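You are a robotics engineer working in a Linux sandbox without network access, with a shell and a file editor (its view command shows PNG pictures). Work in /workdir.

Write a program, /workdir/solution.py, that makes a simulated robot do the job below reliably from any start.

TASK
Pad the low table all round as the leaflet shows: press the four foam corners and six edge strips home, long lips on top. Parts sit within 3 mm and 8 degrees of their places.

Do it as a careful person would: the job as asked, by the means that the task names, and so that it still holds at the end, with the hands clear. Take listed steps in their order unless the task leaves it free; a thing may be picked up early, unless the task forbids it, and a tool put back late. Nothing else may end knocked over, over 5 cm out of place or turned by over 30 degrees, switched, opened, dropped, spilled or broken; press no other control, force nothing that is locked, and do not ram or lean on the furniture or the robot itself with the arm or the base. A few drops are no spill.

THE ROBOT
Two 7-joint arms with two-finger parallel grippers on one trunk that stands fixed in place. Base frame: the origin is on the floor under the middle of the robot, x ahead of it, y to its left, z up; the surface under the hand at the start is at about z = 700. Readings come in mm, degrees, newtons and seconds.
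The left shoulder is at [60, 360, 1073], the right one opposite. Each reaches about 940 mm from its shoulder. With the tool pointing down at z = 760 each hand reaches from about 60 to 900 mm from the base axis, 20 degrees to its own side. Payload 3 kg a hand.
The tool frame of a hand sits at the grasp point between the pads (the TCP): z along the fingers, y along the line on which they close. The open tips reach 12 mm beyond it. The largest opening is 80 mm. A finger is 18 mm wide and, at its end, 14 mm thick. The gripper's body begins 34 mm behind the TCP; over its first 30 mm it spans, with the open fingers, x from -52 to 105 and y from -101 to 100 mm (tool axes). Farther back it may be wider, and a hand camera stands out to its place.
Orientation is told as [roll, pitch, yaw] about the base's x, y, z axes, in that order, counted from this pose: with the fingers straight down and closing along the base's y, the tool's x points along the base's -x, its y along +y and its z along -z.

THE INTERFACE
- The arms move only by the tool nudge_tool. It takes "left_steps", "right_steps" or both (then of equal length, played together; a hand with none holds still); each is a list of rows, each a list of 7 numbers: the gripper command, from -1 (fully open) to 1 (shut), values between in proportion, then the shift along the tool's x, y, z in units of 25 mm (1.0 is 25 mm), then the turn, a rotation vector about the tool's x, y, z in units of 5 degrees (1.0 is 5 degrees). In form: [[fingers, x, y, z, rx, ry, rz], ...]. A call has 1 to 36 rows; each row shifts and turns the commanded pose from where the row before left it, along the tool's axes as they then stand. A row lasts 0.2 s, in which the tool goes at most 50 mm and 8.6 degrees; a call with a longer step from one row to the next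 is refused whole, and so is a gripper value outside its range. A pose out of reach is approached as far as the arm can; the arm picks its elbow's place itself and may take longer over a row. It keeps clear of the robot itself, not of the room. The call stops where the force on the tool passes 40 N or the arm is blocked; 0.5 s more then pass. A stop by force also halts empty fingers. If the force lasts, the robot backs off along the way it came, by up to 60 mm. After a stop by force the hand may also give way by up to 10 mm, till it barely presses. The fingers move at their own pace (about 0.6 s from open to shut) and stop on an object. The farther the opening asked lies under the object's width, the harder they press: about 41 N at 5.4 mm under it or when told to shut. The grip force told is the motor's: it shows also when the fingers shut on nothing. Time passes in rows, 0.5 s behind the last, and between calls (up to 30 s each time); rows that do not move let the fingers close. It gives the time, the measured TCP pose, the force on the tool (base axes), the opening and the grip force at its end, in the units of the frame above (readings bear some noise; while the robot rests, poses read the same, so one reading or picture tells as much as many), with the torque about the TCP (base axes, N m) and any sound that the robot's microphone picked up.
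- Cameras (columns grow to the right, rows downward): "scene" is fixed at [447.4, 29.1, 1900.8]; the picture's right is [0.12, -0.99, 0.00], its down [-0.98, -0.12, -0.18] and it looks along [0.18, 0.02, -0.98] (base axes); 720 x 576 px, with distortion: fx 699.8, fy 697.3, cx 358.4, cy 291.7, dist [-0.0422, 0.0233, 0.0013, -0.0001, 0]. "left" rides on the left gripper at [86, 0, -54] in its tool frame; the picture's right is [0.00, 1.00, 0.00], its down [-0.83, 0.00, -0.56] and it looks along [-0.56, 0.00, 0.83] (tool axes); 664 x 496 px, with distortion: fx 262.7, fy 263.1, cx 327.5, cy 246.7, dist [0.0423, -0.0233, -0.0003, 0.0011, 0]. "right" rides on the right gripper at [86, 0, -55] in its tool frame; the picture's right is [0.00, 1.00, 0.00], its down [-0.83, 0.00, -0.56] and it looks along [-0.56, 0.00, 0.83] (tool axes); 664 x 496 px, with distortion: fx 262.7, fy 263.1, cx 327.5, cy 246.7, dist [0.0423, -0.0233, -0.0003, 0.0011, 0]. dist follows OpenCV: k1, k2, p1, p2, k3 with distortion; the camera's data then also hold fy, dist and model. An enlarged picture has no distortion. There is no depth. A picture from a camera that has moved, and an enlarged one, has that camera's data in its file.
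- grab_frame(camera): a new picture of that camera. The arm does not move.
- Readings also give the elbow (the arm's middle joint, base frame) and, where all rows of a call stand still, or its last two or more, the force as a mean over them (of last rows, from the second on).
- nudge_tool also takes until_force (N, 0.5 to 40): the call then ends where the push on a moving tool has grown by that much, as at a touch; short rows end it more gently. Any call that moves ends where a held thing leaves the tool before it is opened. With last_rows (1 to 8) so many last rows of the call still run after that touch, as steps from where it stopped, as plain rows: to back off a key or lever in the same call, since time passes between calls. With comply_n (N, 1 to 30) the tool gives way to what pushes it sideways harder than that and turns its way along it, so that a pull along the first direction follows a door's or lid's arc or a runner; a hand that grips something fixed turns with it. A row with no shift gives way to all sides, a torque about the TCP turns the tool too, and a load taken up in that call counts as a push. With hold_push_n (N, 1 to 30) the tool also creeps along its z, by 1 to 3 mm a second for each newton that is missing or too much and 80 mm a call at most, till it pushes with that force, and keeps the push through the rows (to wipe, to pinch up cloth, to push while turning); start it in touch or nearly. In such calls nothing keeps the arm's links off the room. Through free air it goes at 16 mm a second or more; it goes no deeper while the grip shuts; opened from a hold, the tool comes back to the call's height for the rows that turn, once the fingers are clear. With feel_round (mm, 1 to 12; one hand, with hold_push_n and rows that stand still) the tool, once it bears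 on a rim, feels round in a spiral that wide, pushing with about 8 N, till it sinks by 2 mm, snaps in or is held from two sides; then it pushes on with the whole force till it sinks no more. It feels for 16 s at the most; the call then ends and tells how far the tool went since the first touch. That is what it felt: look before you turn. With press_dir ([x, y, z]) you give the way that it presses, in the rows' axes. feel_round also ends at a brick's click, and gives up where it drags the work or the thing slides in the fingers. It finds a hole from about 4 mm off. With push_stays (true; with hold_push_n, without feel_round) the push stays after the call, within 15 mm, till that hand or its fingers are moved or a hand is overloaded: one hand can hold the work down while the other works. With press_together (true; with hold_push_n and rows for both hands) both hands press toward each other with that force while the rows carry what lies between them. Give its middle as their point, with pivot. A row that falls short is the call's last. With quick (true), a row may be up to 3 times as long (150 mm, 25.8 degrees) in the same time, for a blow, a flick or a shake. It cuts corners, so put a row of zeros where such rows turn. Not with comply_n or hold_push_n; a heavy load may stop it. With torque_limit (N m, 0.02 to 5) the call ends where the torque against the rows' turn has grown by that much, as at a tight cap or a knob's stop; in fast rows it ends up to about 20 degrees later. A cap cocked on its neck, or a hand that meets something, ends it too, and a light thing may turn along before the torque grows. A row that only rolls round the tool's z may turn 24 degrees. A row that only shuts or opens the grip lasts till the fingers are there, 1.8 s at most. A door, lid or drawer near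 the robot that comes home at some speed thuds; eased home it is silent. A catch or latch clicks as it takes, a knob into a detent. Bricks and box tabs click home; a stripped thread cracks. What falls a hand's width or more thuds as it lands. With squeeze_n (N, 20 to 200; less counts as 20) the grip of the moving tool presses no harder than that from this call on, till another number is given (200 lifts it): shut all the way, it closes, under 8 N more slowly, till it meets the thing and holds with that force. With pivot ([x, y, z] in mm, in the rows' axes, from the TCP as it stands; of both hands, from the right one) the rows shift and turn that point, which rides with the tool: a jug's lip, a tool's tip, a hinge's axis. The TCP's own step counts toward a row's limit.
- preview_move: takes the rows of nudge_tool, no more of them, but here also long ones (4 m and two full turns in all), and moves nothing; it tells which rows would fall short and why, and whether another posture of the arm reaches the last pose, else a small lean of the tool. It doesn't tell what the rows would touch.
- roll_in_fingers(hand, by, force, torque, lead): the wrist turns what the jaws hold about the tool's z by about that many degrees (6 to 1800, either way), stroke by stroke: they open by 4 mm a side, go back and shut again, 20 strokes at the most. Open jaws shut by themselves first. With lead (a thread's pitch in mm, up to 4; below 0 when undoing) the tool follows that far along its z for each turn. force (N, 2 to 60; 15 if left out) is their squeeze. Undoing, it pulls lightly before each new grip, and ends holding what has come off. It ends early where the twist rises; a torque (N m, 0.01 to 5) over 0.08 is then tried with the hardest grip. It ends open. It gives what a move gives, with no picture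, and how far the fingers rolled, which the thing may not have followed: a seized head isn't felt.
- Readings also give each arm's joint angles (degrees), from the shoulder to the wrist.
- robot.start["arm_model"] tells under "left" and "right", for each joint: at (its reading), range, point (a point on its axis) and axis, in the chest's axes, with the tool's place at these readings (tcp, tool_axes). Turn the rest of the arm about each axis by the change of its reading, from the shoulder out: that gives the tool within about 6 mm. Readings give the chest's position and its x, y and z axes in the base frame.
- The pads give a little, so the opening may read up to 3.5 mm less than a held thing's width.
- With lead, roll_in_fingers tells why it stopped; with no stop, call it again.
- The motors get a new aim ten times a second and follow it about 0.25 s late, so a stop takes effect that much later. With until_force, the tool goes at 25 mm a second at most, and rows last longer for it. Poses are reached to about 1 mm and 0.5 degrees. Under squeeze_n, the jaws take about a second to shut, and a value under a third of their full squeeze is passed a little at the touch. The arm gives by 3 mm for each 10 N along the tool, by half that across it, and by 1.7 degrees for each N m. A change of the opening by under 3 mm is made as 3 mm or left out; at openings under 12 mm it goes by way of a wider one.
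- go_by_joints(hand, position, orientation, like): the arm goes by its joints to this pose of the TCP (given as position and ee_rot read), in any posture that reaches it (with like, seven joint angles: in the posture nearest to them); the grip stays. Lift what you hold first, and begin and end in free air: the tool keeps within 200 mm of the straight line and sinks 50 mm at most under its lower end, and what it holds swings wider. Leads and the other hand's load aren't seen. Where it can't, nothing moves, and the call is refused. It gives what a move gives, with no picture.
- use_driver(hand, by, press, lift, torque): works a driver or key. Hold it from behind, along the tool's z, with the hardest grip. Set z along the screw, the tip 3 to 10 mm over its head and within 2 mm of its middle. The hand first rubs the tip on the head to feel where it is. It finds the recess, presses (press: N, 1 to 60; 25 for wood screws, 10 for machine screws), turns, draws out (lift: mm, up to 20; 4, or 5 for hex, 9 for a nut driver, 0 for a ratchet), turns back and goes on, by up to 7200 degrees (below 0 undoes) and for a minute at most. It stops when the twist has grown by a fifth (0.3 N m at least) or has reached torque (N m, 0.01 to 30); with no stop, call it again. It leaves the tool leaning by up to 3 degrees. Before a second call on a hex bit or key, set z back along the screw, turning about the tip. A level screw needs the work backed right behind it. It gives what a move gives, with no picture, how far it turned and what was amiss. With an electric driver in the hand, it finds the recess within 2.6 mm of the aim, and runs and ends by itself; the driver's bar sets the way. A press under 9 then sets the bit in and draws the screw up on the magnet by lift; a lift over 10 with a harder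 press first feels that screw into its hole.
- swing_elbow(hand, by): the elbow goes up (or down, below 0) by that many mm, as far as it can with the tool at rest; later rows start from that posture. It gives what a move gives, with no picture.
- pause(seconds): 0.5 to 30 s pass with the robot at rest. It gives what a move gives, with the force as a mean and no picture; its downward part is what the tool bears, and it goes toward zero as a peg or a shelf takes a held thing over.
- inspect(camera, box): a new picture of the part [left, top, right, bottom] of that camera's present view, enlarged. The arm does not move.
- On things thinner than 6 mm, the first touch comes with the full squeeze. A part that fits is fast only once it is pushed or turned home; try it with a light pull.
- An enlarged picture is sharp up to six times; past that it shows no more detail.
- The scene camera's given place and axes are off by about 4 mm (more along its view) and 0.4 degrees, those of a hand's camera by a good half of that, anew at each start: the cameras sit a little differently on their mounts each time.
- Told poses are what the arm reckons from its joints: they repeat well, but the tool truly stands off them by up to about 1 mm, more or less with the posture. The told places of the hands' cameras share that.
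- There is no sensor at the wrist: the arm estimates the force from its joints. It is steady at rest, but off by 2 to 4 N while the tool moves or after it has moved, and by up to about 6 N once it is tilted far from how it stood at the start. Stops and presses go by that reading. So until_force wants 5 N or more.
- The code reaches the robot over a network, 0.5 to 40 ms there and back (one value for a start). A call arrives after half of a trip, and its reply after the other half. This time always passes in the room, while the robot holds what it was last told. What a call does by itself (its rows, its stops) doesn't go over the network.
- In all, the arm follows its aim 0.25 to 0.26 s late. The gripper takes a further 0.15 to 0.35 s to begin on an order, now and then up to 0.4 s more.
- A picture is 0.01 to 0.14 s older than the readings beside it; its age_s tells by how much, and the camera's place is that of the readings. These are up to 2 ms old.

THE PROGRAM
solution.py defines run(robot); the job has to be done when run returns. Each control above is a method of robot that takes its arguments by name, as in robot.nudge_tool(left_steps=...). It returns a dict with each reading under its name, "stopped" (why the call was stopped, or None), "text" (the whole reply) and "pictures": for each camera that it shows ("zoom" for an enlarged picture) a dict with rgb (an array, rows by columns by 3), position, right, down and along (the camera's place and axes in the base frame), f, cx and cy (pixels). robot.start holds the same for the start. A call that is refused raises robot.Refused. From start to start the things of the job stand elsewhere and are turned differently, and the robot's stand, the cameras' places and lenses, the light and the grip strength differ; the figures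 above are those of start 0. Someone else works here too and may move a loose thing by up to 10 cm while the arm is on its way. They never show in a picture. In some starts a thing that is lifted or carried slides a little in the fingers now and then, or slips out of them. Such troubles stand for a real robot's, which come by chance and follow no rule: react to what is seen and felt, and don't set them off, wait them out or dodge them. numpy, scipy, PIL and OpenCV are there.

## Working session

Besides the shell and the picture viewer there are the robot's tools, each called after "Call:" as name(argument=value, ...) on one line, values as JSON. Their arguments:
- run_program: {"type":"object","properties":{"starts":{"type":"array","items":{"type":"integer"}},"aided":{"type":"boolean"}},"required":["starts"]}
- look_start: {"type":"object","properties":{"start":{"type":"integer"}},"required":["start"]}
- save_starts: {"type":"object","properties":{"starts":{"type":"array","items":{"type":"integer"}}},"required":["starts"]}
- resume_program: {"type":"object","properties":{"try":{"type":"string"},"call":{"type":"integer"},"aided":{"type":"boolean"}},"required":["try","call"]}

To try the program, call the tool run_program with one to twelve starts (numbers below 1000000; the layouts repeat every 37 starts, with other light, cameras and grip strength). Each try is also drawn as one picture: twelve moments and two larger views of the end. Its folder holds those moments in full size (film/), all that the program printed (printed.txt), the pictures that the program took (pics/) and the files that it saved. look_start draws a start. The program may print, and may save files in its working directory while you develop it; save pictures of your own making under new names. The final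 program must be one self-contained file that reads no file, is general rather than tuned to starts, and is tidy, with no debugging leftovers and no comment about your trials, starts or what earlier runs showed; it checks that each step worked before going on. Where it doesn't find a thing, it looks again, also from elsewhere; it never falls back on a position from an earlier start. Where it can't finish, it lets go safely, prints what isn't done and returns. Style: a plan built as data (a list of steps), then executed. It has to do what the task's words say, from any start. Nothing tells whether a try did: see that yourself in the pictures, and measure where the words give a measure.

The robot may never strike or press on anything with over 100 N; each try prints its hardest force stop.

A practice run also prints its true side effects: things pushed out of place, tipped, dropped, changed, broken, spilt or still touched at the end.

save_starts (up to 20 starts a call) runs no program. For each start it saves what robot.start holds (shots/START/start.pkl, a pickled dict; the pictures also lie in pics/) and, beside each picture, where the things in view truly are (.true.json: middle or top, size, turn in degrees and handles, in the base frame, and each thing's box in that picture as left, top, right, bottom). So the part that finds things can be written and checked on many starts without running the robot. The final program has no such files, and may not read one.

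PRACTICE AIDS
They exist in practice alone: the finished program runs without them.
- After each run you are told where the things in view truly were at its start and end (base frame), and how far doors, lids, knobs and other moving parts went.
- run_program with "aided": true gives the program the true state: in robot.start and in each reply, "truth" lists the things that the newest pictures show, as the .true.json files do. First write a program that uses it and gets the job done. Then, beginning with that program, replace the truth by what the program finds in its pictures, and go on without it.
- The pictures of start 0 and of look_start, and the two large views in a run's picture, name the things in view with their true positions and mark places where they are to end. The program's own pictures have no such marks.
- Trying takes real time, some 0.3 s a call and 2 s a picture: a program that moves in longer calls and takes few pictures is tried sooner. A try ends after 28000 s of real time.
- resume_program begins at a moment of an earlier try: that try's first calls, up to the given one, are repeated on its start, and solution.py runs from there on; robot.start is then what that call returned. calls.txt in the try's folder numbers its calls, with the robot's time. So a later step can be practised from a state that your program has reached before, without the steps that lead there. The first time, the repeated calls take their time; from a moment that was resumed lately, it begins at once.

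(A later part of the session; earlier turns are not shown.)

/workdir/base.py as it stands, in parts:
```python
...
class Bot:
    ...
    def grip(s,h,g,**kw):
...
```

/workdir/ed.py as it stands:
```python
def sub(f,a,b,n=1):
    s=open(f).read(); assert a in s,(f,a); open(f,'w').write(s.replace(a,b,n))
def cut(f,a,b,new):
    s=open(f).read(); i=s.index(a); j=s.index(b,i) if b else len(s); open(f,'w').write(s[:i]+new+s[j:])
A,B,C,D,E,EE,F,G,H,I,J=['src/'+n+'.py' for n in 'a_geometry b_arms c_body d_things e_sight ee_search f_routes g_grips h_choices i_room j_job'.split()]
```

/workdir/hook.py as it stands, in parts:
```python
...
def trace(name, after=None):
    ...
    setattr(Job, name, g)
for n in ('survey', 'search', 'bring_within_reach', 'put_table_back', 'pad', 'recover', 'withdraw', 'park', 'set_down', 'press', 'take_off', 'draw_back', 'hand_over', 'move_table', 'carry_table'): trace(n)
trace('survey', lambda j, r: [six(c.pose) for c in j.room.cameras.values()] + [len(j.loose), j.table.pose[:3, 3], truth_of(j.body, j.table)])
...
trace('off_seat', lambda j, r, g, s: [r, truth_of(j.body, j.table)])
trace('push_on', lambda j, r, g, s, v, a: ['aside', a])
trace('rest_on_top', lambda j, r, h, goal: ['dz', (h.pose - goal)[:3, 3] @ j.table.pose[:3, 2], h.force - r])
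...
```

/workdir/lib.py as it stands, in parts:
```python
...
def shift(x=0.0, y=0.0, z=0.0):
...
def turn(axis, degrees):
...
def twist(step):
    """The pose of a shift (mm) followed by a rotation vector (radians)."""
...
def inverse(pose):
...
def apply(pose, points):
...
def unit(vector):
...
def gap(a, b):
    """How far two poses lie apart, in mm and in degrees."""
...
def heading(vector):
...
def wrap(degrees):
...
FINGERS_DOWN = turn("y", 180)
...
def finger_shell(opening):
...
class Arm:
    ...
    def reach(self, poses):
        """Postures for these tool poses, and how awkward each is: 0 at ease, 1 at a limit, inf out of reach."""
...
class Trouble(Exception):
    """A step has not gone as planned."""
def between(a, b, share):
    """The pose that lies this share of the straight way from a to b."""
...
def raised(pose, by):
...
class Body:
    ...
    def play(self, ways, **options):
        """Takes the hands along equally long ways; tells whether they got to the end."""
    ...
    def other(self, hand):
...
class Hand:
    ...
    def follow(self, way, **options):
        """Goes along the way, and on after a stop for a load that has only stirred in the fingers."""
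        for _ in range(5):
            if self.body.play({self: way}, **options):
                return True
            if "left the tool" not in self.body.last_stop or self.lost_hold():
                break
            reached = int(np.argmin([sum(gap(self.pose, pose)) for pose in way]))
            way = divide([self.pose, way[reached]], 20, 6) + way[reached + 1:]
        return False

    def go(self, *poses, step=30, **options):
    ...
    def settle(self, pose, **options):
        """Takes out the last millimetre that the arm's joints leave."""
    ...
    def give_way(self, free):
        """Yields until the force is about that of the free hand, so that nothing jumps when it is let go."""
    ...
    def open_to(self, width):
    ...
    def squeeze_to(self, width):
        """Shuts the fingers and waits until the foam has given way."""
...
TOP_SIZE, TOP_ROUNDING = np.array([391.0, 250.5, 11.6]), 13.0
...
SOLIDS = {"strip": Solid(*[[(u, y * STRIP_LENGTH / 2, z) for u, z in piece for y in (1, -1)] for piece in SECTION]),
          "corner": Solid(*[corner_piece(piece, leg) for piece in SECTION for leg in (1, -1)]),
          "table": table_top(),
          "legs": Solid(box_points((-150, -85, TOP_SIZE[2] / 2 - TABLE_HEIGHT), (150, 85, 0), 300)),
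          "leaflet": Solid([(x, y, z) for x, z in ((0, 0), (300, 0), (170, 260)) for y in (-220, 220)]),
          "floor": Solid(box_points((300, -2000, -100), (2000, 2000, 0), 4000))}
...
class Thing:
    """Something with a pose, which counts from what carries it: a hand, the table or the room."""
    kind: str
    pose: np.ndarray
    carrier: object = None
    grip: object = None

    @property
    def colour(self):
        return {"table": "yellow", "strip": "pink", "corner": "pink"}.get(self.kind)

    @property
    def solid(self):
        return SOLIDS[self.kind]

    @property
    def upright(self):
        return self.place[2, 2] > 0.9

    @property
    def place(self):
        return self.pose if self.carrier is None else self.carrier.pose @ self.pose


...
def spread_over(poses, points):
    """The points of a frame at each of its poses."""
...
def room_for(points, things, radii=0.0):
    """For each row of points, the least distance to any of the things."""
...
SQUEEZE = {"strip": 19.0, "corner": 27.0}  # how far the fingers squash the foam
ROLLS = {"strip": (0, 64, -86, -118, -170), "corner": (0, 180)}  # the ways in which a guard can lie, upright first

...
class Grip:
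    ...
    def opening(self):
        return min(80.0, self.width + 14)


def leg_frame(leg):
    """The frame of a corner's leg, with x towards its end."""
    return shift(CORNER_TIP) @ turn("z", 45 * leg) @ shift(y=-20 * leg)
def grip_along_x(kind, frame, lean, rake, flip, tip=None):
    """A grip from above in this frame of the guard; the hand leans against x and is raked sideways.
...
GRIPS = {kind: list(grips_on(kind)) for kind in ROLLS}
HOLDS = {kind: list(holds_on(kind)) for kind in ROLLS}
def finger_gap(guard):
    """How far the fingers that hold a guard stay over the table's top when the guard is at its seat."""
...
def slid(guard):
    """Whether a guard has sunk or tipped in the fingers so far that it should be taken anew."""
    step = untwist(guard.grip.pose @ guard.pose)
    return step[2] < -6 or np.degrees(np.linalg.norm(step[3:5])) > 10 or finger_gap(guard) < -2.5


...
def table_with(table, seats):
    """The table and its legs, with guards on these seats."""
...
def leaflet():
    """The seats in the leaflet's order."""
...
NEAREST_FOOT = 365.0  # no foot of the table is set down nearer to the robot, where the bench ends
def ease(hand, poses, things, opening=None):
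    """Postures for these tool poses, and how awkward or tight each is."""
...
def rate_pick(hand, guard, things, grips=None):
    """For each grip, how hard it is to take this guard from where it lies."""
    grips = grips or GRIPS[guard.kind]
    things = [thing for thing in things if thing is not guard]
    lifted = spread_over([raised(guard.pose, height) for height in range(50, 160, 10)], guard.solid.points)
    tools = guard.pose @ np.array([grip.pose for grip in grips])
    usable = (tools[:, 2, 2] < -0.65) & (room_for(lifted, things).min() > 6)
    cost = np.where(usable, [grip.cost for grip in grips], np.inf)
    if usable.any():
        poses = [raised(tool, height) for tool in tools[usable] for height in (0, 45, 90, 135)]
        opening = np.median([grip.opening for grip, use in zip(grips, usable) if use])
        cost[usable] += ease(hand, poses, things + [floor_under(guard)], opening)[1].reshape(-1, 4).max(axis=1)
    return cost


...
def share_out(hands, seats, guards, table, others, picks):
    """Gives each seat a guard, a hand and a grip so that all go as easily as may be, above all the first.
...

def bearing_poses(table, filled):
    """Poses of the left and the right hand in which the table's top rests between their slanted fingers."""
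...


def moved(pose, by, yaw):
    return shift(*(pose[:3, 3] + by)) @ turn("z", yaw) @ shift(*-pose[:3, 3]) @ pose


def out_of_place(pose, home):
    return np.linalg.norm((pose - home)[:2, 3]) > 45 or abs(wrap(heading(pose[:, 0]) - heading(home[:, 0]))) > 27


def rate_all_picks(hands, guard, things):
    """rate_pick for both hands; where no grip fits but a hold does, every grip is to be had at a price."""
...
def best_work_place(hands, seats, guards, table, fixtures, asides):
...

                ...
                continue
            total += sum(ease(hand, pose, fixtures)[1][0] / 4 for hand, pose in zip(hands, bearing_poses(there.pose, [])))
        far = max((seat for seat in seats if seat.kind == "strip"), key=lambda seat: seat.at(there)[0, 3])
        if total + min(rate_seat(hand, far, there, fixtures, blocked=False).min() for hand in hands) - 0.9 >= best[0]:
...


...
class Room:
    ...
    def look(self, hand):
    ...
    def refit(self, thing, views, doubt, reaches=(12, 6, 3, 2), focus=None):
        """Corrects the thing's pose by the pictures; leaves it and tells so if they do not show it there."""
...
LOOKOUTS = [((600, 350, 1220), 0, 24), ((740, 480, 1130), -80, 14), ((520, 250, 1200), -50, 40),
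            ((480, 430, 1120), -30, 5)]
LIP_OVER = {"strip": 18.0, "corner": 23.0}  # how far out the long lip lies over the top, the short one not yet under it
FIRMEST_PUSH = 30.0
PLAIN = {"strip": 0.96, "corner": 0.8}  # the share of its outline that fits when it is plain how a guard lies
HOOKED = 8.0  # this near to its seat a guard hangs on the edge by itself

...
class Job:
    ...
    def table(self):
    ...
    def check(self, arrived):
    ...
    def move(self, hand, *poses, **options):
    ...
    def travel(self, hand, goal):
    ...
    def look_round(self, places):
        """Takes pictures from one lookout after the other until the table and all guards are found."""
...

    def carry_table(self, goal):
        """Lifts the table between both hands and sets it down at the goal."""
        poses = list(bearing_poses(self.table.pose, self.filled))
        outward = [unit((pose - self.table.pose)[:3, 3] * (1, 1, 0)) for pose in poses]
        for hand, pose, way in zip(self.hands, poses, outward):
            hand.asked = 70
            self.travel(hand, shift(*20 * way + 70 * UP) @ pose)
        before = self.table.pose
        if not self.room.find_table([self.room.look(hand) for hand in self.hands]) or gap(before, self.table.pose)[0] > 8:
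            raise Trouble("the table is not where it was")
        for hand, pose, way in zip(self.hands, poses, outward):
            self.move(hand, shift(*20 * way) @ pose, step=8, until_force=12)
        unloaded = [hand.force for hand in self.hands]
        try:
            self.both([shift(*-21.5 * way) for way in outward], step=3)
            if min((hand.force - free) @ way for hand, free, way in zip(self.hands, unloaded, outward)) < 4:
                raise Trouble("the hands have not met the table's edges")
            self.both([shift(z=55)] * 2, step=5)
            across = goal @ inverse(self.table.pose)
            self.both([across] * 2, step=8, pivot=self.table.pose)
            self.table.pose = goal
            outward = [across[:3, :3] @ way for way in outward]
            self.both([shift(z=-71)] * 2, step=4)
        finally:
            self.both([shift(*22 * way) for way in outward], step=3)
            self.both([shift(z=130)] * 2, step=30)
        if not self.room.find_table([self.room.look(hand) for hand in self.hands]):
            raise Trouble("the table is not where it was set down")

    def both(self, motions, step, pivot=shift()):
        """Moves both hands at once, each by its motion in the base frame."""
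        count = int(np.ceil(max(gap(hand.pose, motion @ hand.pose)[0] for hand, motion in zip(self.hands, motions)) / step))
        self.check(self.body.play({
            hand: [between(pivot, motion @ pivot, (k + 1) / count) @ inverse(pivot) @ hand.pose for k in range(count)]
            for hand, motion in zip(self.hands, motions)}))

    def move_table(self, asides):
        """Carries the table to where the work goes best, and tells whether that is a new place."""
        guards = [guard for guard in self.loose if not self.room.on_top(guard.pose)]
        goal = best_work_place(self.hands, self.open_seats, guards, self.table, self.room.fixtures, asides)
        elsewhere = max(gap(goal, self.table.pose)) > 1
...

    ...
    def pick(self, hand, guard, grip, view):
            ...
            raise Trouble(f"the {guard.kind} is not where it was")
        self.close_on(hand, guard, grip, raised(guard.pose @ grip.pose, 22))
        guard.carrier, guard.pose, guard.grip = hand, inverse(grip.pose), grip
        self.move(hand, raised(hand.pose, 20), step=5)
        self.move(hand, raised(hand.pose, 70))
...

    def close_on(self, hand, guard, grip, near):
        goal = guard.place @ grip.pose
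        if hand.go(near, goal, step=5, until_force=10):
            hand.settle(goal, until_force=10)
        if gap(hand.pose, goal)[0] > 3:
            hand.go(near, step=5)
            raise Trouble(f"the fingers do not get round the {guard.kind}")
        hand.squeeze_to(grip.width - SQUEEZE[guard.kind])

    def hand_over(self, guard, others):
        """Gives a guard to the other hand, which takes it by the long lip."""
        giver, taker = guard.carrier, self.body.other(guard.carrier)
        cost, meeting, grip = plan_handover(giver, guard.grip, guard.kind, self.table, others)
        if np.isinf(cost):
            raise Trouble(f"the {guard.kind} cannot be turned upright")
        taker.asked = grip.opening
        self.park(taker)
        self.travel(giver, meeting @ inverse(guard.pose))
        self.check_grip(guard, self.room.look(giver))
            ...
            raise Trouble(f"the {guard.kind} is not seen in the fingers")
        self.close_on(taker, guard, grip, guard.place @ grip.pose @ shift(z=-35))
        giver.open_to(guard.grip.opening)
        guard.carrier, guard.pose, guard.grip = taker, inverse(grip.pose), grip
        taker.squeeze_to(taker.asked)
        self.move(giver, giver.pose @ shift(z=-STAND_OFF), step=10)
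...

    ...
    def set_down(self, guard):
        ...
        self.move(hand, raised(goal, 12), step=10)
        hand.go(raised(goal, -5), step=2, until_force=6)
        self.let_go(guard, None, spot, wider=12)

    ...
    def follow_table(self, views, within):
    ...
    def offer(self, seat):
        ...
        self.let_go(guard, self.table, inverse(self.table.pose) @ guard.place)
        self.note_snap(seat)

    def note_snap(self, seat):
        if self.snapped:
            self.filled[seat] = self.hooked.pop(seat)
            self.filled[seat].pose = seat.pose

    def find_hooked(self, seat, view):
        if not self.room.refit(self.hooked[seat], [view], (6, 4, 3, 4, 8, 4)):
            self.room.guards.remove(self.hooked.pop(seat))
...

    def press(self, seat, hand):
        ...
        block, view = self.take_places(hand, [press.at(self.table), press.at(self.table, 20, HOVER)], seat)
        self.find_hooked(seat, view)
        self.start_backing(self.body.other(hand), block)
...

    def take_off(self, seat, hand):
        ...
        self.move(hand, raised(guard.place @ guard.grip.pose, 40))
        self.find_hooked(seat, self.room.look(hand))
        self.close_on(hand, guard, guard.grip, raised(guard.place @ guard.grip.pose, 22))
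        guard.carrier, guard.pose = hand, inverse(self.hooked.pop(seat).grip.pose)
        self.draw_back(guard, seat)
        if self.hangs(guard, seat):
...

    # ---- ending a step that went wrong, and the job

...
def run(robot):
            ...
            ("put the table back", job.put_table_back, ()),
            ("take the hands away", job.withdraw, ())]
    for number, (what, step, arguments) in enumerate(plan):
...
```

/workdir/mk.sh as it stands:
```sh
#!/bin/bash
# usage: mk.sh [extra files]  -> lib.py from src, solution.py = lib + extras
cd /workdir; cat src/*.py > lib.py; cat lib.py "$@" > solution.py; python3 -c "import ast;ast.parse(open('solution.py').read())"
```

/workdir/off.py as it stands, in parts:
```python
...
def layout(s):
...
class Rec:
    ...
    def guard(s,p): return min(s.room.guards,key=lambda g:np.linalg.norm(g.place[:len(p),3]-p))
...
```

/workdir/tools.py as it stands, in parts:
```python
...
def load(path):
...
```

```bash
cd /workdir; cat > e1.py <<'E'
from ed import *
# --- bearing
cut(H,'def bearing_poses(','def moved(','''def bearing_poses(table, filled, quarter):
    """Poses of two hands on opposite sides in which the table's top rests between their slanted fingers."""
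    fingers = np.array([(0, -42, 0), (0, 42, 0)])
    for half_turn in (0, 180):
        side = turn("z", 90 * quarter + half_turn) @ shift(TOP_SIZE[quarter % 2] / 2)
        padded = room_for(apply(side, fingers)[:, None], [Thing(seat.kind, seat.pose) for seat in filled]) < 8
        rims = fingers + np.where(padded[:, None], (8.5, 0, -9.6), (-3.5, 0, -TOP_SIZE[2] / 2))
        rim = twist(np.r_[rims.mean(axis=0), np.cross((0, 1, 0), unit(rims[1] - rims[0]))])
        yield table @ side @ rim @ turn("y", 25) @ turn("z", 180) @ FINGERS_DOWN @ shift(9, 0, 2)


def best_bearing(hands, table, goal, filled, things):
    """How hard it is to carry the table to the goal, and the hands' poses for lifting it."""
    best = np.inf, None
    for quarter in range(4):
        if (table @ turn("z", 90 * quarter))[1, 0] > 0.4:
            poses = list(bearing_poses(table, filled, quarter))
            ends = [[pose, goal @ inverse(table) @ pose] for pose in poses]
            cost = sum(ease(hand, both, things)[1].max() for hand, both in zip(hands, ends))
            best = min(best, (cost, poses), key=lambda each: each[0])
    return best


''')
sub(H,'''            total += sum(ease(hand, pose, fixtures)[1][0] / 4 for hand, pose in zip(hands, bearing_poses(there.pose, [])))
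''','''            total += best_bearing(hands, table.pose, there.pose, [], fixtures)[0] / 4
''')
sub(H,'> 45 or abs(wrap(heading(pose[:, 0]) - heading(home[:, 0]))) > 27','> 42 or abs(wrap(heading(pose[:, 0]) - heading(home[:, 0]))) > 26')
cut(J,'    def carry_table(','    def move_table(','''    def carry_table(self, goal):
        """Lifts the table between both hands and sets it down at the goal."""
        poses = best_bearing(self.hands, self.table.pose, goal, self.filled, self.room.fixtures)[1]
        if poses is None:
            raise Trouble("the hands cannot carry the table there")
        for hand, pose in zip(self.hands, poses):
            hand.asked = 70
            self.travel(hand, raised(backed_off(pose, 20), 70))
        self.follow_table([self.room.look(hand) for hand in self.hands], 8)
        for hand, pose in zip(self.hands, poses):
            self.move(hand, backed_off(pose, 20), step=8, until_force=12)
        unloaded = [hand.force for hand in self.hands]
        try:
            self.both([backed_off(pose, -1.5) for pose in poses], step=3)
            if min((hand.force - free) @ outward(hand.pose) for hand, free in zip(self.hands, unloaded)) < 4:
                raise Trouble("the hands have not met the table's edges")
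            self.lift_across(goal)
        finally:
            for hand in self.hands:
                self.move(hand, backed_off(hand.pose, 25), step=3)
            for hand in self.hands:
                self.move(hand, raised(hand.pose, 35), step=5, until_force=6)
                self.move(hand, raised(hand.pose, 95))
        self.follow_table([self.room.look(hand) for hand in self.hands], 30)

    def lift_across(self, goal):
        before, level = self.table.pose, self.hands[0].pose[2, 3]
        try:
            self.both([raised(hand.pose, 55) for hand in self.hands], step=5)
            self.table.pose = goal
            self.both([goal @ inverse(before) @ hand.pose for hand in self.hands], step=8, pivot=before)
        finally:
            down = level - 16 - self.hands[0].pose[2, 3]
            self.both([raised(hand.pose, down) for hand in self.hands], step=4)

    def both(self, goals, step, pivot=shift()):
        """Moves both hands at once to their goals, turning about the pivot."""
        count = int(np.ceil(max(gap(hand.pose, goal)[0] for hand, goal in zip(self.hands, goals)) / step))
        ways = {hand: [between(pivot, goal @ inverse(hand.pose) @ pivot, (k + 1) / count) @ inverse(pivot) @ hand.pose
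                       for k in range(count)] for hand, goal in zip(self.hands, goals)}
        self.check(self.body.play(ways))
        if max(gap(hand.pose, goal)[0] for hand, goal in zip(self.hands, goals)) > 10:
            raise Trouble("the hands have fallen short")

''')
sub(H,'def best_bearing(','''def outward(bearing):
    """The level way from the table towards a hand that bears it."""
    return unit(-bearing[:3, 2] * (1, 1, 0))


def backed_off(bearing, by):
    return shift(*by * outward(bearing)) @ bearing


def best_bearing(''')
# --- close_on
cut(J,'    def close_on(','    def hand_over(','''    def close_on(self, hand, guard, grip, near):
        """Sets the fingers round the guard, as deep as they get without pressing on anything, and shuts them."""
        goal = guard.place @ grip.pose
        hand.go(near, step=5, until_force=10)
        free = hand.force
        if hand.go(goal, step=5, until_force=10):
            hand.settle(goal, until_force=10)
        if np.linalg.norm(hand.force - free) > 6:
            hand.give_way(free)
        short = (inverse(hand.pose) @ goal)[:3, 3]
        if np.hypot(*short[:2]) > 2 + short[2] / 2 or short[2] > (4 if grip in GRIPS[guard.kind] else 14):
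            hand.go(near, step=5)
            guard.missed.append(grip)
            raise Trouble(f"the fingers do not get round the {guard.kind}")
        hand.squeeze_to(grip.width - SQUEEZE[guard.kind])
        return shift(z=short[2]) @ inverse(grip.pose)

''')
sub(J,'''        self.close_on(hand, guard, grip, raised(guard.pose @ grip.pose, 22))
        guard.carrier, guard.pose, guard.grip = hand, inverse(grip.pose), grip
''','''        in_hand = self.close_on(hand, guard, grip, raised(guard.pose @ grip.pose, 22))
        guard.carrier, guard.pose, guard.grip, guard.missed = hand, in_hand, grip, []
''')
sub(J,'''        self.close_on(taker, guard, grip, guard.place @ grip.pose @ shift(z=-35))
        giver.open_to(guard.grip.opening)
        guard.carrier, guard.pose, guard.grip = taker, inverse(grip.pose), grip
''','''        in_hand = self.close_on(taker, guard, grip, guard.place @ grip.pose @ shift(z=-35))
        giver.open_to(guard.grip.opening)
        guard.carrier, guard.pose, guard.grip = taker, in_hand, grip
''')
sub(J,'''        self.close_on(hand, guard, guard.grip, raised(guard.place @ guard.grip.pose, 22))
        guard.carrier, guard.pose = hand, inverse(self.hooked.pop(seat).grip.pose)
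''','''        in_hand = self.close_on(hand, guard, guard.grip, raised(guard.place @ guard.grip.pose, 22))
        guard.carrier, guard.pose = hand, in_hand
        del self.hooked[seat]
''')
sub(D,'''    grip: object = None
''','''    grip: object = None
    missed: list = field(default_factory=list)  # the grips that did not get round it where it lies
''')
sub(H,'''    cost = np.where(usable, [grip.cost for grip in grips], np.inf)
''','''    misses = np.array([sum(grip.resembles(missed) for missed in guard.missed) for grip in grips])
    usable &= misses < 2
    cost = np.where(usable, [grip.cost for grip in grips] + 2 * misses, np.inf)
''')
sub(G,'''        return min(80.0, self.width + 14)
''','''        return min(80.0, self.width + 14)

    def resembles(self, other):
        return gap(self.pose, other.pose)[0] < 25 and abs(self.pose[:3, 1] @ other.pose[:3, 1]) > 0.8
''')
sub(J,'hand.go(raised(goal, -5), step=2, until_force=6)','hand.go(raised(goal, -14), step=2, until_force=6)')
sub(G,'''or finger_gap(guard) < -2.5
''','''or not -2.5 < finger_gap(guard) < WIDEST_GAP[guard.kind]
''')
sub(G,'''ROLLS = {''','''WIDEST_GAP = {"strip": 5.0, "corner": 7.5}  # with the fingers higher over the table's top, their hold is too shallow
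ROLLS = {''')
# --- hooked
sub(J,'''        self.note_snap(seat)

    def note_snap''','''        self.note_snap(seat)
        if seat in self.hooked:
            self.find_hooked(seat, [self.room.look(hand)])

    def note_snap''')
sub(J,'''    def find_hooked(self, seat, view):
        if not self.room.refit(self.hooked[seat], [view], (6, 4, 3, 4, 8, 4)):''','''    def find_hooked(self, seat, views):
        if not self.room.refit(self.hooked[seat], views, (6, 4, 3, 4, 8, 4)):''')
sub(J,'self.find_hooked(seat, view)','self.find_hooked(seat, [view])')
sub(J,'self.find_hooked(seat, self.room.look(hand))','self.find_hooked(seat, [self.room.look(hand)])')
E
python3 e1.py; ./mk.sh; grep -n "#7[0-9][0-9] \|#8[0-9][0-9] " runs/039_start12/log.txt | grep -B14 -A14 -m1 "TROUBLE" | cut -c1-200; grep -n -B12 -A8 -m1 "TROUBLE in pad the table is not" runs/039_start12/log.txt | cut -c1-220
```

```text
21-  #32 fit corner None ok 0.95 210 moved [ 0.  -0.1  0.6 -0.9  0.  -0.3] err [-2.3 -0.7  1.2] dyaw 0.0 tilt 0.7/90 
22-  #48 fit corner right ok 0.62 68 moved [-1.9  0.9 -0.6  0.4  1.  -4.5] err [-3.2 -0.9 -0.2] dyaw -4.0 tilt 3.7/88 open 43.5 13.2N gap 4.3
23-  #48 fit table None ok 0.87 104 moved [ 1.6 -0.2 -0.5  0.2  1.1  0. ] err [ 2.1  1.4 -0.2] dyaw 0.5 tilt 2.2/3 
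24-  #48 take_places block 0 err [ 2.1  1.4 -0.2] dyaw 0.5 tilt 2.2/3
25-  #56 fit corner right ok 0.69 75 moved [ 0.6 -0.3 -0.3 -0.1  0.3 -0.2] err [-2.9 -0.6 -0. ] dyaw -4.0 tilt 2.4/89 open 43.5 13.9N gap 4.7
26-  #56 fit table None ok 0.82 107 moved [-2.  -1.   1.7 -0.2 -0.7 -0.3] err [ 0.7 -0.8  1.5] dyaw 0.2 tilt 2.9/3 
27-    #57 stopped in row 4 (right hand): the held thing left the tool; the commanded pose is now the measured one [] [-2.2, 0.2, 2.2] [0.7, 0.6, -0.9]
28-  TROUBLE in push_on stopped in row 4 (right hand): the held thing left the tool; the commanded pose is now the measured one
29-#65 t=132 press one corner of the first long side right
30-  #71 fit table None FAIL 0.14 15 moved [0. 0. 0. 0. 0. 0.] err [ 0.7 -0.8  1.5] dyaw 0.2 tilt 2.9/3 
31-  TROUBLE in take_places the table is not where it was
32-  TROUBLE in press the table is not where it was
33:  TROUBLE in pad the table is not where it was
34-#71 t=144 recover
35-#71 t=144 search
36-  #75 fit table None ok 0.74 291 moved [-0.3 -0.2 -0.  -0.2 -0.4  0.1] err [ 0.9 -1.2  1.4] dyaw 0.3 tilt 3.3/3 
37-  #75 fit strip None ok 0.93 78 moved [ 0.2 -0.2 -0.  -0.1 -0.   0.1] err [-0.3 -0.9  2.8] dyaw -0.3 tilt 0.8/90 
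38-  #75 fit strip None ok 0.95 55 moved [-0.   0.2  0.4  0.  -0.   0. ] err [ 0.  -0.5  2.2] dyaw -0.3 tilt 0.7/90 
39-  #75 fit strip None ok 1.00 39 moved [ 0.2 -0.  -0.  -0.  -0.  -0.1] err [ 1.6 -0.5 -1.2] dyaw -0.4 tilt 0.5/90 
40-  #75 fit strip None ok 0.98 65 moved [ 0.1  0.1 -0.  -0.  -0.   0.1] err [-0.2 -0.7  2.6] dyaw -0.5 tilt 1.6/90 
41-  #75 fit strip None ok 0.98 45 moved [ 0.2  0.1 -0.  -0.  -0.  -0.1] err [ 1.  -0.6 -0.2] dyaw -0.2 tilt 0.5/90 
```

```bash
cd /workdir; cat > e2.py <<'E'
from ed import *
sub(J,'''    # ---- ending a step that went wrong''','''    def look_over(self):
        """Makes sure that every guard still sits on its seat."""
        unseen = self.seats
        for views in self.look_round(LOOKOUTS):
            self.follow_table(views, 40)
            unseen = [seat for seat in unseen if not self.room.refit(self.filled[seat], views, (1,) * 6, (3, 2))]
            if not unseen:
                return
        raise Trouble("not seen in place: " + ", ".join(seat.name for seat in unseen))

    # ---- ending a step that went wrong''')
sub(J,'''            ("take the hands away"''','''            ("look the padding over", job.look_over, ()),
            ("take the hands away"''')
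sub(J,'range(5):\n            try:\n                if attempt','range(ATTEMPTS):\n            try:\n                if attempt')
sub(J,'FIRMEST_PUSH = 30.0\n','FIRMEST_PUSH = 30.0\nATTEMPTS = 7  # for each step of the plan\n')
sub('hook.py',"'put_table_back', 'pad'","'put_table_back', 'look_over', 'pad'")
sub('hook.py',"trace('push_on'","trace('close_on', lambda j, r, h, g, grip, near: ['short', (grip.pose @ r)[:3, 3], h.force])\ntrace('push_on'")
E
python3 e2.py; ./mk.sh; (timeout 570 python3 t12.py $(seq 0 2 36) > t12a.txt &  timeout 570 python3 t12.py $(seq 1 2 35) > t12b.txt; wait); cat t12a.txt t12b.txt | grep -v "^\[" | sort -n | cut -c1-190
```

```text
0 [609.  77.] -1 move [-65.   0.] 23 r3:0.9/0.6 r4:0.5/0.0 r10:0.7/0.0 r11:0.8/0.2 l4:0.2/0.3 l0:1.4/1.0 l10:0.5/0.1 r10:0.5/0.0 l2:0.8/0.0 l10:0.9/0.0 13 9
1 [583.  67.] 8 move [-35.   0.] 12 r3:0.8/0.6 r4:0.4/0.0 r11:0.5/0.0 r11:0.5/0.2 l4:0.2/0.3 l0:1.3/0.7 l2:2.0/0.1 r10:0.5/0.0 l11:0.3/0.0 l12:1.1/0.0 17 8
2 [678.  41.] 91 move [-155.    0.] -12 l4:0.3/0.4 r7:0.2/0.4 l2:2.0/2.1 r11:0.8/0.2 l3:0.6/0.0 RELAY:5.2 l12:0.8/0.1 r13:0.8/0.0 r8:0.9/1.2 l13:1.0/0.2 26 9
3 [652.  85.] -175 move [-95. -67.] 23 l4:0.7/0.5 l4:0.1/0.2 l9:0.6/0.0 l11:0.1/0.0 r7:0.5/0.0 r3:0.9/0.3 r12:1.5/0.1 l10:1.3/0.2 r11:0.3/0.1 r11:0.6/0.0 31 8
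4 [546.  28.] 170 move [0. 0.] 23 l0:0.9/0.2 l4:0.2/0.3 l9:0.5/0.0 l10:0.1/0.0 r4:0.8/0.0 r3:0.5/0.7 r10:0.6/0.1 l15:2.4/0.1 r11:0.4/0.1 r11:0.3/0.0 9 9
5 [660.  80.] -90 move [-125.    0.] 0 r6:1.4/0.0 l3:0.8/0.0 r2:1.0/0.3 r10:1.1/2.2 r7:0.4/0.8 l4:0.2/0.3 r10:0.7/0.1 l10:0.1/0.0 l2:1.7/0.4 l13:1.6/1.1 29 8
6 [560. -14.] 4 move [0. 0.] 23 r3:0.5/0.1 r7:0.6/0.0 r11:0.8/0.0 r11:0.1/0.0 l4:0.2/0.4 l4:0.5/0.5 l2:1.8/0.3 r12:1.7/0.0 l11:0.1/0.0 l11:0.5/0.0 9 10
7 [609. -53.] -18 move [-65.   0.] 0 r6:1.1/0.2 r3:1.0/0.3 r10:0.4/0.0 r13:1.0/0.0 l0:0.7/0.8 l3:0.4/0.0 r3:1.3/0.1 l11:0.6/0.0 l10:0.3/0.0 l10:0.3/0.2 28 8
8 [607. -32.] 94 move [-95.   0.] 0 l4:0.3/0.5 r7:0.2/0.4 l2:1.1/0.1 r3:1.3/2.0 l3:0.8/0.0 RELAY:5.2 l10:0.3/0.1 r13:0.8/0.0 r10:0.2/0.1 l12:0.9/0.1 25 9
9 [617.  47.] -173 move [-65.   0.] 12 l0:0.9/0.4 l4:0.1/0.2 l9:0.5/0.0 l4:1.8/0.0 r4:0.5/0.0 r3:0.7/0.7 r10:0.7/0.1 l2:1.6/0.1 r11:0.4/0.2 r11:0.3/0.0 21 9
10 [650. 153.] -8 move [-95.   0.] 0 r7:0.6/1.0 r8:0.5/0.0 r10:0.0/0.0 r10:0.1/0.1 l4:0.0/0.0 l3:1.2/0.1 l7:5.2/inf l15:3.4/1.9 l8:1.3/0.0 FAIL 11 7
11 [557.  68.] -173 move [0. 0.] 12 l0:1.2/0.6 l4:0.1/0.2 l1:1.5/0.0 l3:0.8/0.0 r4:0.4/0.0 r3:1.0/0.8 r10:0.5/0.1 l2:1.7/0.0 r11:0.5/0.2 r11:0.3/0.0 14 9
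12 [605. 126.] -9 move [-65. -28.] 23 r3:0.8/0.9 r4:0.7/0.0 r10:0.4/0.0 r10:0.9/0.3 l4:0.2/0.3 l14:3.5/0.6 l2:1.2/0.1 r10:0.2/0.0 l10:0.0/0.0 l10:0.7/0.0 24 9
13 [577.  43.] 171 move [-35.   0.] 12 l3:1.1/0.0 l4:0.2/0.3 l10:0.3/0.0 l10:0.1/0.0 r4:0.8/0.0 r7:0.5/0.9 r10:0.3/0.1 l15:2.3/0.0 r11:0.5/0.1 r11:0.3/0.0 11 9
14 [710. -20.] -90 move [-155.    0.] -23 r3:0.8/0.0 l4:0.1/0.0 l9:0.6/0.1 l11:0.6/0.2 r6:1.0/0.0 l0:0.6/0.7 r13:0.9/0.1 l10:0.3/0.1 r13:0.9/0.1 r3:1.4/0.1 17 8
15 [637. -66.] -180 move [-95.  44.] -23 l3:0.5/0.0 l0:0.5/0.3 l10:0.4/0.1 l10:0.3/0.0 r3:0.7/0.4 r19:0.6/0.5 l11:1.1/0.1 r11:0.9/0.3 r8:0.6/0.0 r11:0.1/0.0 21 8
16 [560.  87.] -16 move [0. 0.] -23 r3:0.5/0.2 r31:1.4/0.2 r10:0.1/0.1 r10:0.2/0.1 l0:1.0/1.7 l4:0.3/0.0 r11:1.2/0.6 l14:2.4/0.0 l10:0.0/0.0 l10:0.0/0.0 18 8
17 [637.  66.] -171 move [-95.   0.] 12 l0:1.1/0.4 l4:0.1/0.2 l9:0.6/0.0 l10:0.0/0.0 r4:0.7/0.0 r3:0.8/0.9 r10:0.6/0.1 l10:1.4/0.1 r11:0.9/0.3 r13:1.8/0.0 29 9
18 [594.  46.] 14 move [-35.   0.] 23 l0:0.6/0.1 r6:1.1/0.0 r3:1.4/0.0 r11:0.7/0.1 l4:0.1/0.1 r4:0.5/0.4 l10:0.2/0.1 r12:1.5/0.0 l12:0.8/0.0 l11:0.9/0.0 11 9
19 [556.  26.] 160 move [0. 0.] -23 l4:0.2/0.0 r3:1.0/0.4 l2:0.9/0.0 l10:0.1/0.0 l0:0.6/0.5 r6:1.1/0.1 l14:2.2/0.1 r3:1.6/0.4 r10:0.6/0.1 r13:0.8/0.0 9 8
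20 [688.  24.] 98 move [-125.    0.] 23 l4:0.0/0.0 r3:0.4/0.4 l2:0.9/0.1 l10:1.1/0.0 l0:0.8/0.3 r11:0.3/0.0 l12:1.1/0.1 r13:0.9/0.2 r10:0.3/0.1 r10:1.1/0.2 19 8
21 [606.   1.] 179 move [-65.   0.] -23 l3:0.7/0.0 l0:0.4/0.2 l10:0.3/0.1 l10:0.3/0.0 r3:0.6/0.5 r7:0.3/0.6 l13:1.7/0.1 r11:1.1/0.4 r8:0.5/0.0 r10:0.1/0.0 12 8
22 [547.  56.] 18 move [0. 0.] 0 r3:0.6/0.5 r4:0.5/0.0 r11:0.5/0.0 r11:0.4/0.2 l4:0.2/0.4 l0:1.2/0.5 l2:1.4/0.1 r10:0.5/0.0 l11:0.4/0.0 l12:1.0/0.0 11 8
23 [660.  30.] -90 move [-125.    0.] 0 r10:1.6/0.0 l3:0.7/0.0 l9:0.5/0.1 r2:1.9/2.2 r7:0.4/0.7 l4:0.3/0.5 r13:0.8/0.1 l10:0.3/0.0 r11:1.2/0.7 l2:2.0/1.7 27 9
24 [652.  20.] -168 move [-125.  -42.] -12 l3:0.8/0.0 l4:0.3/0.6 l10:0.5/0.1 l10:0.3/0.0 r0:1.6/0.0 r7:0.4/0.7 l11:0.3/0.1 r14:2.3/0.1 r11:0.3/0.1 r11:0.1/0.0 22 9
25 [661.  76.] 150 move [-95.  -0.] -23 l4:0.0/0.0 r3:1.0/0.6 l12:0.8/0.0 l2:0.8/0.0 l16:1.5/0.6 r6:1.0/0.0 l12:1.4/0.1 r13:1.2/0.4 r8:0.4/0.1 r10:0.3/0.1 17 8
26 [532. 159.] -179 move [   0. -101.] 12 l10:2.2/0.2 l4:0.2/0.3 l9:0.6/0.0 l10:0.0/0.0 r4:0.8/0.0 r3:0.7/1.0 r10:0.5/0.1 l2:1.3/0.1 r11:0.8/0.3 r10:0.6/0.0 15 10
27 [626. 193.] -5 move [-65. -95.] 23 r19:1.4/0.7 r11:0.6/0.0 r10:0.5/0.0 r13:0.9/0.2 l4:0.1/0.2 l0:2.1/1.9 l2:1.4/0.1 r10:0.3/0.0 l10:0.0/0.0 l10:0.6/0.0 21 9
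28 [570.  72.] 85 move [-35.   0.] 12 l4:0.1/0.2 r7:0.4/0.7 l2:1.0/0.8 l10:0.7/0.2 l3:1.0/0.0 r6:1.3/0.0 l12:0.8/0.1 r11:0.8/0.1 r8:0.4/0.1 r10:0.6/0.2 19 10
29 [608. 128.] -92 move [-65. -30.] 12 r6:1.3/0.0 l3:1.1/0.0 r2:0.9/0.1 r10:0.4/0.7 r7:0.5/1.0 l4:0.1/0.1 r5:1.5/0.1 l10:0.2/0.0 l2:1.9/0.1 l10:0.4/1.0 63 9
30 [669. 262.] -179 move [-125. -124.] 12 l14:4.0/1.0 l4:0.0/0.0 l10:0.6/0.0 l10:0.0/0.0 r11:0.6/0.0 r19:1.6/2.0 r10:0.1/0.1 l2:1.3/0.1 r10:0.7/0.4 r10:0.4/0.0 32 10
31 [655. 149.] -168 move [-95. -51.] 23 r11:0.6/0.5 l4:0.0/0.0 l3:1.7/0.0 l11:0.2/0.0 r7:0.1/0.0 l0:0.8/2.0 r12:1.1/0.1 l2:0.9/0.0 r13:0.9/0.3 r11:0.8/0.0 34 9
32 [692. 174.] -11 move [-155.  -36.] 23 r3:1.0/1.2 r4:0.7/0.0 r10:0.2/0.0 r10:0.6/0.4 l4:0.1/0.1 l13:4.1/0.9 l10:0.9/0.3 r10:0.2/0.0 l10:0.0/0.0 l10:0.8/0.0 29 9
33 [629. -70.] 174 move [-95.  48.] -12 l3:0.5/0.0 l0:0.4/0.4 l10:0.5/0.1 l10:0.3/0.0 r3:0.8/0.3 r7:0.3/0.6 l11:0.9/0.1 r3:1.4/0.2 r8:0.5/0.0 r2:0.8/0.0 28 9
34 [668.  37.] -3 move [-125.    0.] 23 r3:0.5/0.4 r11:0.9/0.0 r13:0.9/0.0 r11:0.8/0.1 l4:0.3/0.5 l0:0.9/0.5 l2:1.3/0.1 r10:0.8/0.0 l10:0.0/0.0 l11:0.7/0.0 12 9
36 [710.  80.] -90 move [-155.    0.] 0 r6:1.3/0.0 l3:0.6/0.0 r2:1.0/0.4 r10:1.4/2.7 r7:0.3/0.7 l4:0.1/0.2 r10:0.6/0.1 l10:0.1/0.0 l2:1.8/0.5 l13:2.3/1.3 18 9
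```

```bash
cd /workdir; cat > t52.py <<'E'
from off import *
import time,sys
np.set_printoptions(precision=1,suppress=True,linewidth=200)
seats=leaflet()
s=int(sys.argv[1]); tb,G,b=layout(s)
F=[Thing('leaflet',shift(G[4].pose[0,3]+80,G[0].pose[1,3]-335,715))]
print([g.pose[:2,3] for g in G])
o=0.4*(G[7].pose[1,3]+G[9].pose[1,3])-tb.pose[1,3]; print(o)
for move in itertools.product((-65,-95,-125),(0,o),(0,12,23,-12,-23)):
    there=Thing('table',moved(tb.pose,(*move[:2],0),move[2])); things=table_with(there,seats[-1].earlier)+F
    crowded=min(room_for(spread_over(g.pose,g.solid.points),things)[0] for g in G)
    if crowded<25 or apply(there.pose,SOLIDS['legs'].points)[:,0].min()<NEAREST_FOOT: print(move,'crowded',round(crowded)); continue
    picks={p:c for g in G for p,c in rate_all_picks(b.hands,g,things).items()}
    print(move,round(best_bearing(b.hands,tb.pose,there.pose,[],F)[0],1),np.array([c for c,*_ in share_out(b.hands,seats,G,there,F,lambda _,*p:picks[p])]),flush=True)
E
(timeout 500 python3 t52.py 10 > t12a.txt & timeout 500 python3 t12.py 35 > t12b.txt; wait); cat t12a.txt t12b.txt | cut -c1-330
```

```text
[array([761., 515.]), array([ 761., -155.]), array([833., 515.]), array([ 833., -155.]), array([905., 515.]), array([ 905., -155.]), array([667., 455.]), array([667., 549.]), array([ 667., -106.]), array([ 667., -204.])]
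-15.0
(-65, 0, 0) 0.0 [   0.5    0.5    0.     0.1    0.1    1.  1000.     6.5    0.1    0. ]
(-65, 0, 12) 0.0 [   1.2    0.4    0.1    0.2    0.  1000.     3.7 1000.     1.3    0.1]
(-65, 0, 23) 0.0 [   3.3    0.4    0.2 1000.     0.  1000.  1000.     0.1    0.1    0.4]
(-65, 0, -12) 0.0 [   0.3    1.4    0.     0.1    0.3    0.8 1000.  1000.     0.     0.1]
(-65, 0, -23) 0.0 [   0.1 1000.     0.8    0.1    0.8    0.4 1000.     2.9    1.3    0.1]
(-65, np.float64(-15.0), 0) 0.0 [   0.5    1.1    0.     0.1    0.1    0.9 1000.     6.5    0.     0.1]
(-65, np.float64(-15.0), 12) 0.0 [   1.     0.5    0.1    0.3    0.  1000.  1000.     5.7    0.     0.1]
(-65, np.float64(-15.0), 23) 0.0 [   3.2    0.4    0.3 1000.     0.  1000.     2.2    0.     1.3    0.4]
(-65, np.float64(-15.0), -12) 0.0 [   2.3    0.4    0.     0.2    0.2    0.8 1000.  1000.     0.1    0. ]
(-65, np.float64(-15.0), -23) 0.0 [   0.1 1000.     0.1    0.8    0.8    0.4 1000.     2.9    1.3    0.1]
(-95, 0, 0) 0.0 [   0.6    0.5    0.1    0.1    0.     1.2 1000.     3.4    1.3    0.1]
(-95, 0, 12) 0.0 [   0.9    0.5    0.1    0.3    0.     3.5    2.5 1000.     1.3    0.3]
(-95, 0, 23) 0.0 [   2.5    0.5    0.2 1000.     0.  1000.     1.2    0.1    1.3    0.6]
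(-95, 0, -12) 0.0 [   1.5    0.3    0.     0.1    0.2    1.  1000.     6.8    0.     0.1]
(-95, 0, -23) 0.0 [   0.3 1000.     0.1    0.6    0.5    0.6    6.9 1000.     0.     0.1]
(-95, np.float64(-15.0), 0) 0.0 [   0.5    1.1    0.1    0.1    0.     1.1 1000.     3.2    1.3    0.1]
(-95, np.float64(-15.0), 12) 0.0 [   0.8    0.6    0.1    0.3    0.     3.3    2.5 1000.     1.3    0.3]
(-95, np.float64(-15.0), 23) 0.0 [   2.2    0.5    0.3 1000.     0.1 1000.     1.3    0.1    1.3    0.6]
(-95, np.float64(-15.0), -12) 0.0 [   1.8    0.3    0.     0.8    0.1    1.1 1000.     6.8    0.     0.1]
(-95, np.float64(-15.0), -23) 0.0 [   0.3 1000.     0.3    0.8    0.5    0.6    6.8 1000.     0.     0.1]
(-125, 0, 0) crowded 78
(-125, 0, 12) 0.0 [   0.9    0.6    0.1 1000.     0.1    3.5    2.6    0.3    0.1    0.5]
(-125, 0, 23) crowded 78
(-125, 0, -12) crowded 78
(-125, 0, -23) crowded 78
(-125, np.float64(-15.0), 0) crowded 78
(-125, np.float64(-15.0), 12) 0.0 [   0.9    0.7    0.1 1000.     0.1    3.4    2.6    0.2    0.1    0.5]
(-125, np.float64(-15.0), 23) crowded 78
(-125, np.float64(-15.0), -12) crowded 77
(-125, np.float64(-15.0), -23) crowded 74
[12, 12, 34, 34, 12, 12, 18, 34, 34, 34]
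35 [710.  80.] -90 move [-155.    0.] 0 r6:1.3/0.0 l3:0.6/0.0 r2:1.0/0.4 r10:1.4/2.7 r7:0.3/0.7 l4:0.1/0.2 r10:0.6/0.1 l10:0.1/0.0 l2:1.8/0.5 l13:2.3/1.3 19 9
```

```bash
cd /workdir; cat > t53.py <<'E'
from off import *
import time,sys
np.set_printoptions(precision=1,suppress=True,linewidth=200)
for s in range(37):
    tb,G,b=layout(s)
    F=[Thing('leaflet',shift(G[4].pose[0,3]+80,G[0].pose[1,3]-335,715))]
    out=[]
    for g,h in ((G[4],b.hands[0]),(G[5],b.hands[1])):
        c=rate_pick(h,g,F); k=rate_pick(h,g,F,HOLDS['strip'])
        out+=[g.pose[:2,3],round(c.min(),1),int(np.isfinite(c).sum()),round(k.min(),1)]
    if max(out[1],out[5])>1.0: print(s,*out,b.hands[0].arm.points[0])
tb,G,b=layout(10); g=G[4]; h=b.hands[0]
for gr in GRIPS['strip']:
    t=g.pose@gr.pose; j,c=h.arm.reach(t); print(np.degrees(j[0]),c,np.linalg.norm(apply(t,(0,0,-207))-h.arm.points[0]).round())
print([ (t['name'],t['centre']) for f in glob.glob('shots/10/pics/*scene*.true.json') for t in json.load(open(f))['things'] if 'strip' in t['name']])
E
timeout 500 python3 t53.py; ls runs | grep "start10$"
```

```text
10 [905. 515.] 1.2 2 inf [ 905. -155.] inf 0 inf [  60.   360.  1073.1]
17 [905. 465.] 0.8 4 inf [ 905. -205.] 1.3 2 inf [  60.1  359.9 1073.1]
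[-7.6 95.5 -4.9 12.6 -9.9 55.3 89.9] [inf] 807.0
[ -15.3   81.3    5.1   36.2   15.8   52.9 -115.4] [inf] 827.0
[-11.1  81.6   0.6  36.8   3.   46.8  77.2] [inf] 813.0
[ -11.1   81.6    0.6   36.8    3.    46.8 -102.8] [inf] 813.0
[-15.3  81.3   5.1  36.2  15.8  52.9  64.6] [inf] 827.0
[ -6.6  78.7  -5.   43.2 -11.8  42.  -87.1] [inf] 807.0
[-20.4  81.6  10.9  36.2  23.5  61.   55.8] [inf] 849.0
[ -4.2  88.4  -7.6  26.5 -27.   52.4 -74.4] [inf] 810.0
[ -9.   83.9  -0.3  35.7 -18.1  39.9  95.6] [1.] 791.0
[ -14.6   81.7    3.9   37.5   20.9   47.3 -119.8] [inf] 812.0
[-11.2  89.4   0.8  24.9   4.3  46.   76.2] [inf] 797.0
[ -11.2   89.4    0.8   25.     4.3   45.9 -103.8] [inf] 797.0
[-14.6  81.8   3.9  37.3  20.9  47.4  60.2] [inf] 812.0
[ -9.   83.9  -0.3  35.7 -18.1  39.8 -84.4] [1.] 791.0
[-19.8  82.3   9.8  36.2  28.3  57.1  50.8] [inf] 835.0
[ -5.3  89.4  -4.2  26.3 -33.6  47.5 -69.7] [inf] 796.0
[('foam edge strip', [761.0, 515.0, 732.0]), ('foam edge strip', [761.0, -155.0, 732.0]), ('foam edge strip', [833.0, 515.0, 732.0]), ('foam edge strip', [833.0, -155.0, 732.0]), ('foam edge strip', [905.0, 514.0, 732.0]), ('foam edge strip', [905.0, -155.0, 732.0])]
025_start10
027_start10
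028_start10
029_start10
030_start10
032_start10
034_start10
035_start10
```

```bash
cd /workdir; grep -B9 -A3 "limit at [6-9][0-9] N" runs/039_start31/log.txt | cut -c1-230; cat runs/040_start31/log.txt | cut -c1-200 | head -30; cat > t54.py <<'E'
from off import *
for lean in (15,20,23,26,30):
    p,w=grip_along_x('strip',shift(),lean,0,1,7.0)
    print(lean,round(w,1),[round(apply(p,finger_shell(o))[:,2].min()+17.2,1) for o in (w+26,w+14,w+8,w-19)],p[:3,3].round(1))
E
python3 t54.py; grep -h "choose right \[90" runs/03[2-5]_start10/log.txt
```

```text
    #409  ['heard: snap'] [0.1, -0.1, 0.4] [-7.6, 0.8, 5.1]
  #411 push_home True past 1.71 F -3.61 [-3.   4.   0.2] hold [0.  0.  0.3] curve -9:6 -8:6 -7:5 -5:5 -4:5 -2:5 -1:5 -1:6 1:6 2:2 2:2
  #411 push_on aside 0.0
  #417 fit table None ok 0.74 329 moved [ 2.1 -1.  -0.1  0.3  0.5 -0.1] err [-1.3 -0.6 -0.2] dyaw -0.4 tilt 2.4/3 
#417 t=510 pad the strip of one short side
#417 t=510 park right
  #418 choose left [711.3 465.1 732.5] grip 18 
  #424 examine True err [0.4 0.4 0.3] dyaw -0.0 tilt 0.7/90 1.0 0.84 0.82 0.85 0.79 0.8 0.81 0.79
  #427 fit strip None ok 0.89 221 moved [ 0.5 -1.   0.2 -0.1  0.1 -0.1] err [ 1.  -0.5  0.4] dyaw -0.1 tilt 0.7/90 
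    #433 stopped in row 1 (left hand): the force on the tool passed its limit at 80 N (the readings are from after the  [] [-2.8, 0.7, 5.3] [0.5, 0.7, -0.6]
  TROUBLE in pad the strip is not in the fingers
#444 t=560 recover
#448 t=564 search
[[  0.   -0.9   0.4 706.8]
 [ -1.   -0.    0.  463.7]
 [  0.   -0.4  -0.9 744. ]
 [  0.    0.    0.    1. ]]
start 547.4 [706.8 463.7 744. ] [-7.6 -6.5 12.1] [-0.2  0.5  0.5] 53.3 1.6 None [([711.0, 465.0, 732.0], -88.0, 90), ([783.0, 465.0, 732.0], -91.0, 90), ([855.0, 465.0, 732.0], -93.0, 90)]
    #434 stopped in row 1 (left hand): the force on the tool passed its limit at 73 N (the readings are from after the  [] [-0.7, 1.2, 2.6] [-1.6, 2.0, -0.6]
open 44 549.3 [707.5 466.4 742.6] [-0.7  1.2  2.6] [-0.   0.1  0.1] 45.5 0.4 None [([711.0, 465.0, 732.0], -88.0, 90), ([783.0, 465.0, 732.0], -91.0, 90), ([855.0, 465.0, 732.0], -93.0, 90)]
open 40 550.2 [708.2 466.1 742.1] [-0.3 -0.6  1.2] [ 0.  -0.1  0.1] 40.3 0.0 None [([712.0, 465.0, 732.0], -88.0, 90), ([783.0, 465.0, 732.0], -91.0, 90), ([855.0, 465.0, 732.0], -93.0, 90)]
    #438 stopped in row 1 (left hand): the held thing left the tool; the commanded pose is now the measured one [] [0.7, 1.4, 1.6] [-1.2, 1.6, 0.3]
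open 36 551.6 [708.  466.2 741.9] [0.7 1.4 1.6] [-0.2 -0.1  0.1] 29.6 7.7 None [([712.0, 465.0, 732.0], -88.0, 90), ([783.0, 465.0, 732.0], -91.0, 90), ([855.0, 465.0, 732.0], -93.0, 90)]
    #440 stopped in row 1 (left hand): the held thing left the tool; the commanded pose is now the measured one [] [0.3, 0.9, 0.5] [-1.4, 1.9, 0.7]
open 32 553.5 [707.8 465.9 742.1] [0.3 0.9 0.5] [-0.2 -0.1  0.1] 27.0 10.7 None [([712.0, 464.0, 732.0], -88.0, 90), ([783.0, 465.0, 732.0], -91.0, 90), ([855.0, 465.0, 732.0], -93.0, 90)]
open 28 555.5 [707.9 465.9 742.1] [0.2 0.8 0.4] [-0.2 -0.1  0.1] 29.2 5.3 None [([712.0, 464.0, 732.0], -88.0, 93), ([783.0, 465.0, 732.0], -91.0, 90), ([855.0, 465.0, 732.0], -93.0, 90)]
open 17 556.4 [707.9 465.9 742. ] [0.2 0.8 0.6] [-0.2 -0.1  0.1] 25.5 16.6 None [([712.0, 464.0, 732.0], -88.0, 92), ([783.0, 465.0, 732.0], -91.0, 90), ([855.0, 465.0, 732.0], -93.0, 90)]
taken
15 37.2 [np.float64(8.4), np.float64(10.0), np.float64(10.8), np.float64(14.3)] [-3.2  0.  14.6]
20 38.0 [np.float64(3.1), np.float64(5.1), np.float64(6.1), np.float64(10.8)] [-3.9  0.  12.9]
23 38.5 [np.float64(-0.1), np.float64(2.2), np.float64(3.4), np.float64(8.7)] [-4.2  0.  11.8]
26 38.9 [np.float64(-3.3), np.float64(-0.6), np.float64(0.7), np.float64(6.6)] [-4.4  0.  10.7]
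30 39.5 [np.float64(-7.4), np.float64(-4.4), np.float64(-2.9), np.float64(3.8)] [-4.5  0.   9.1]
```

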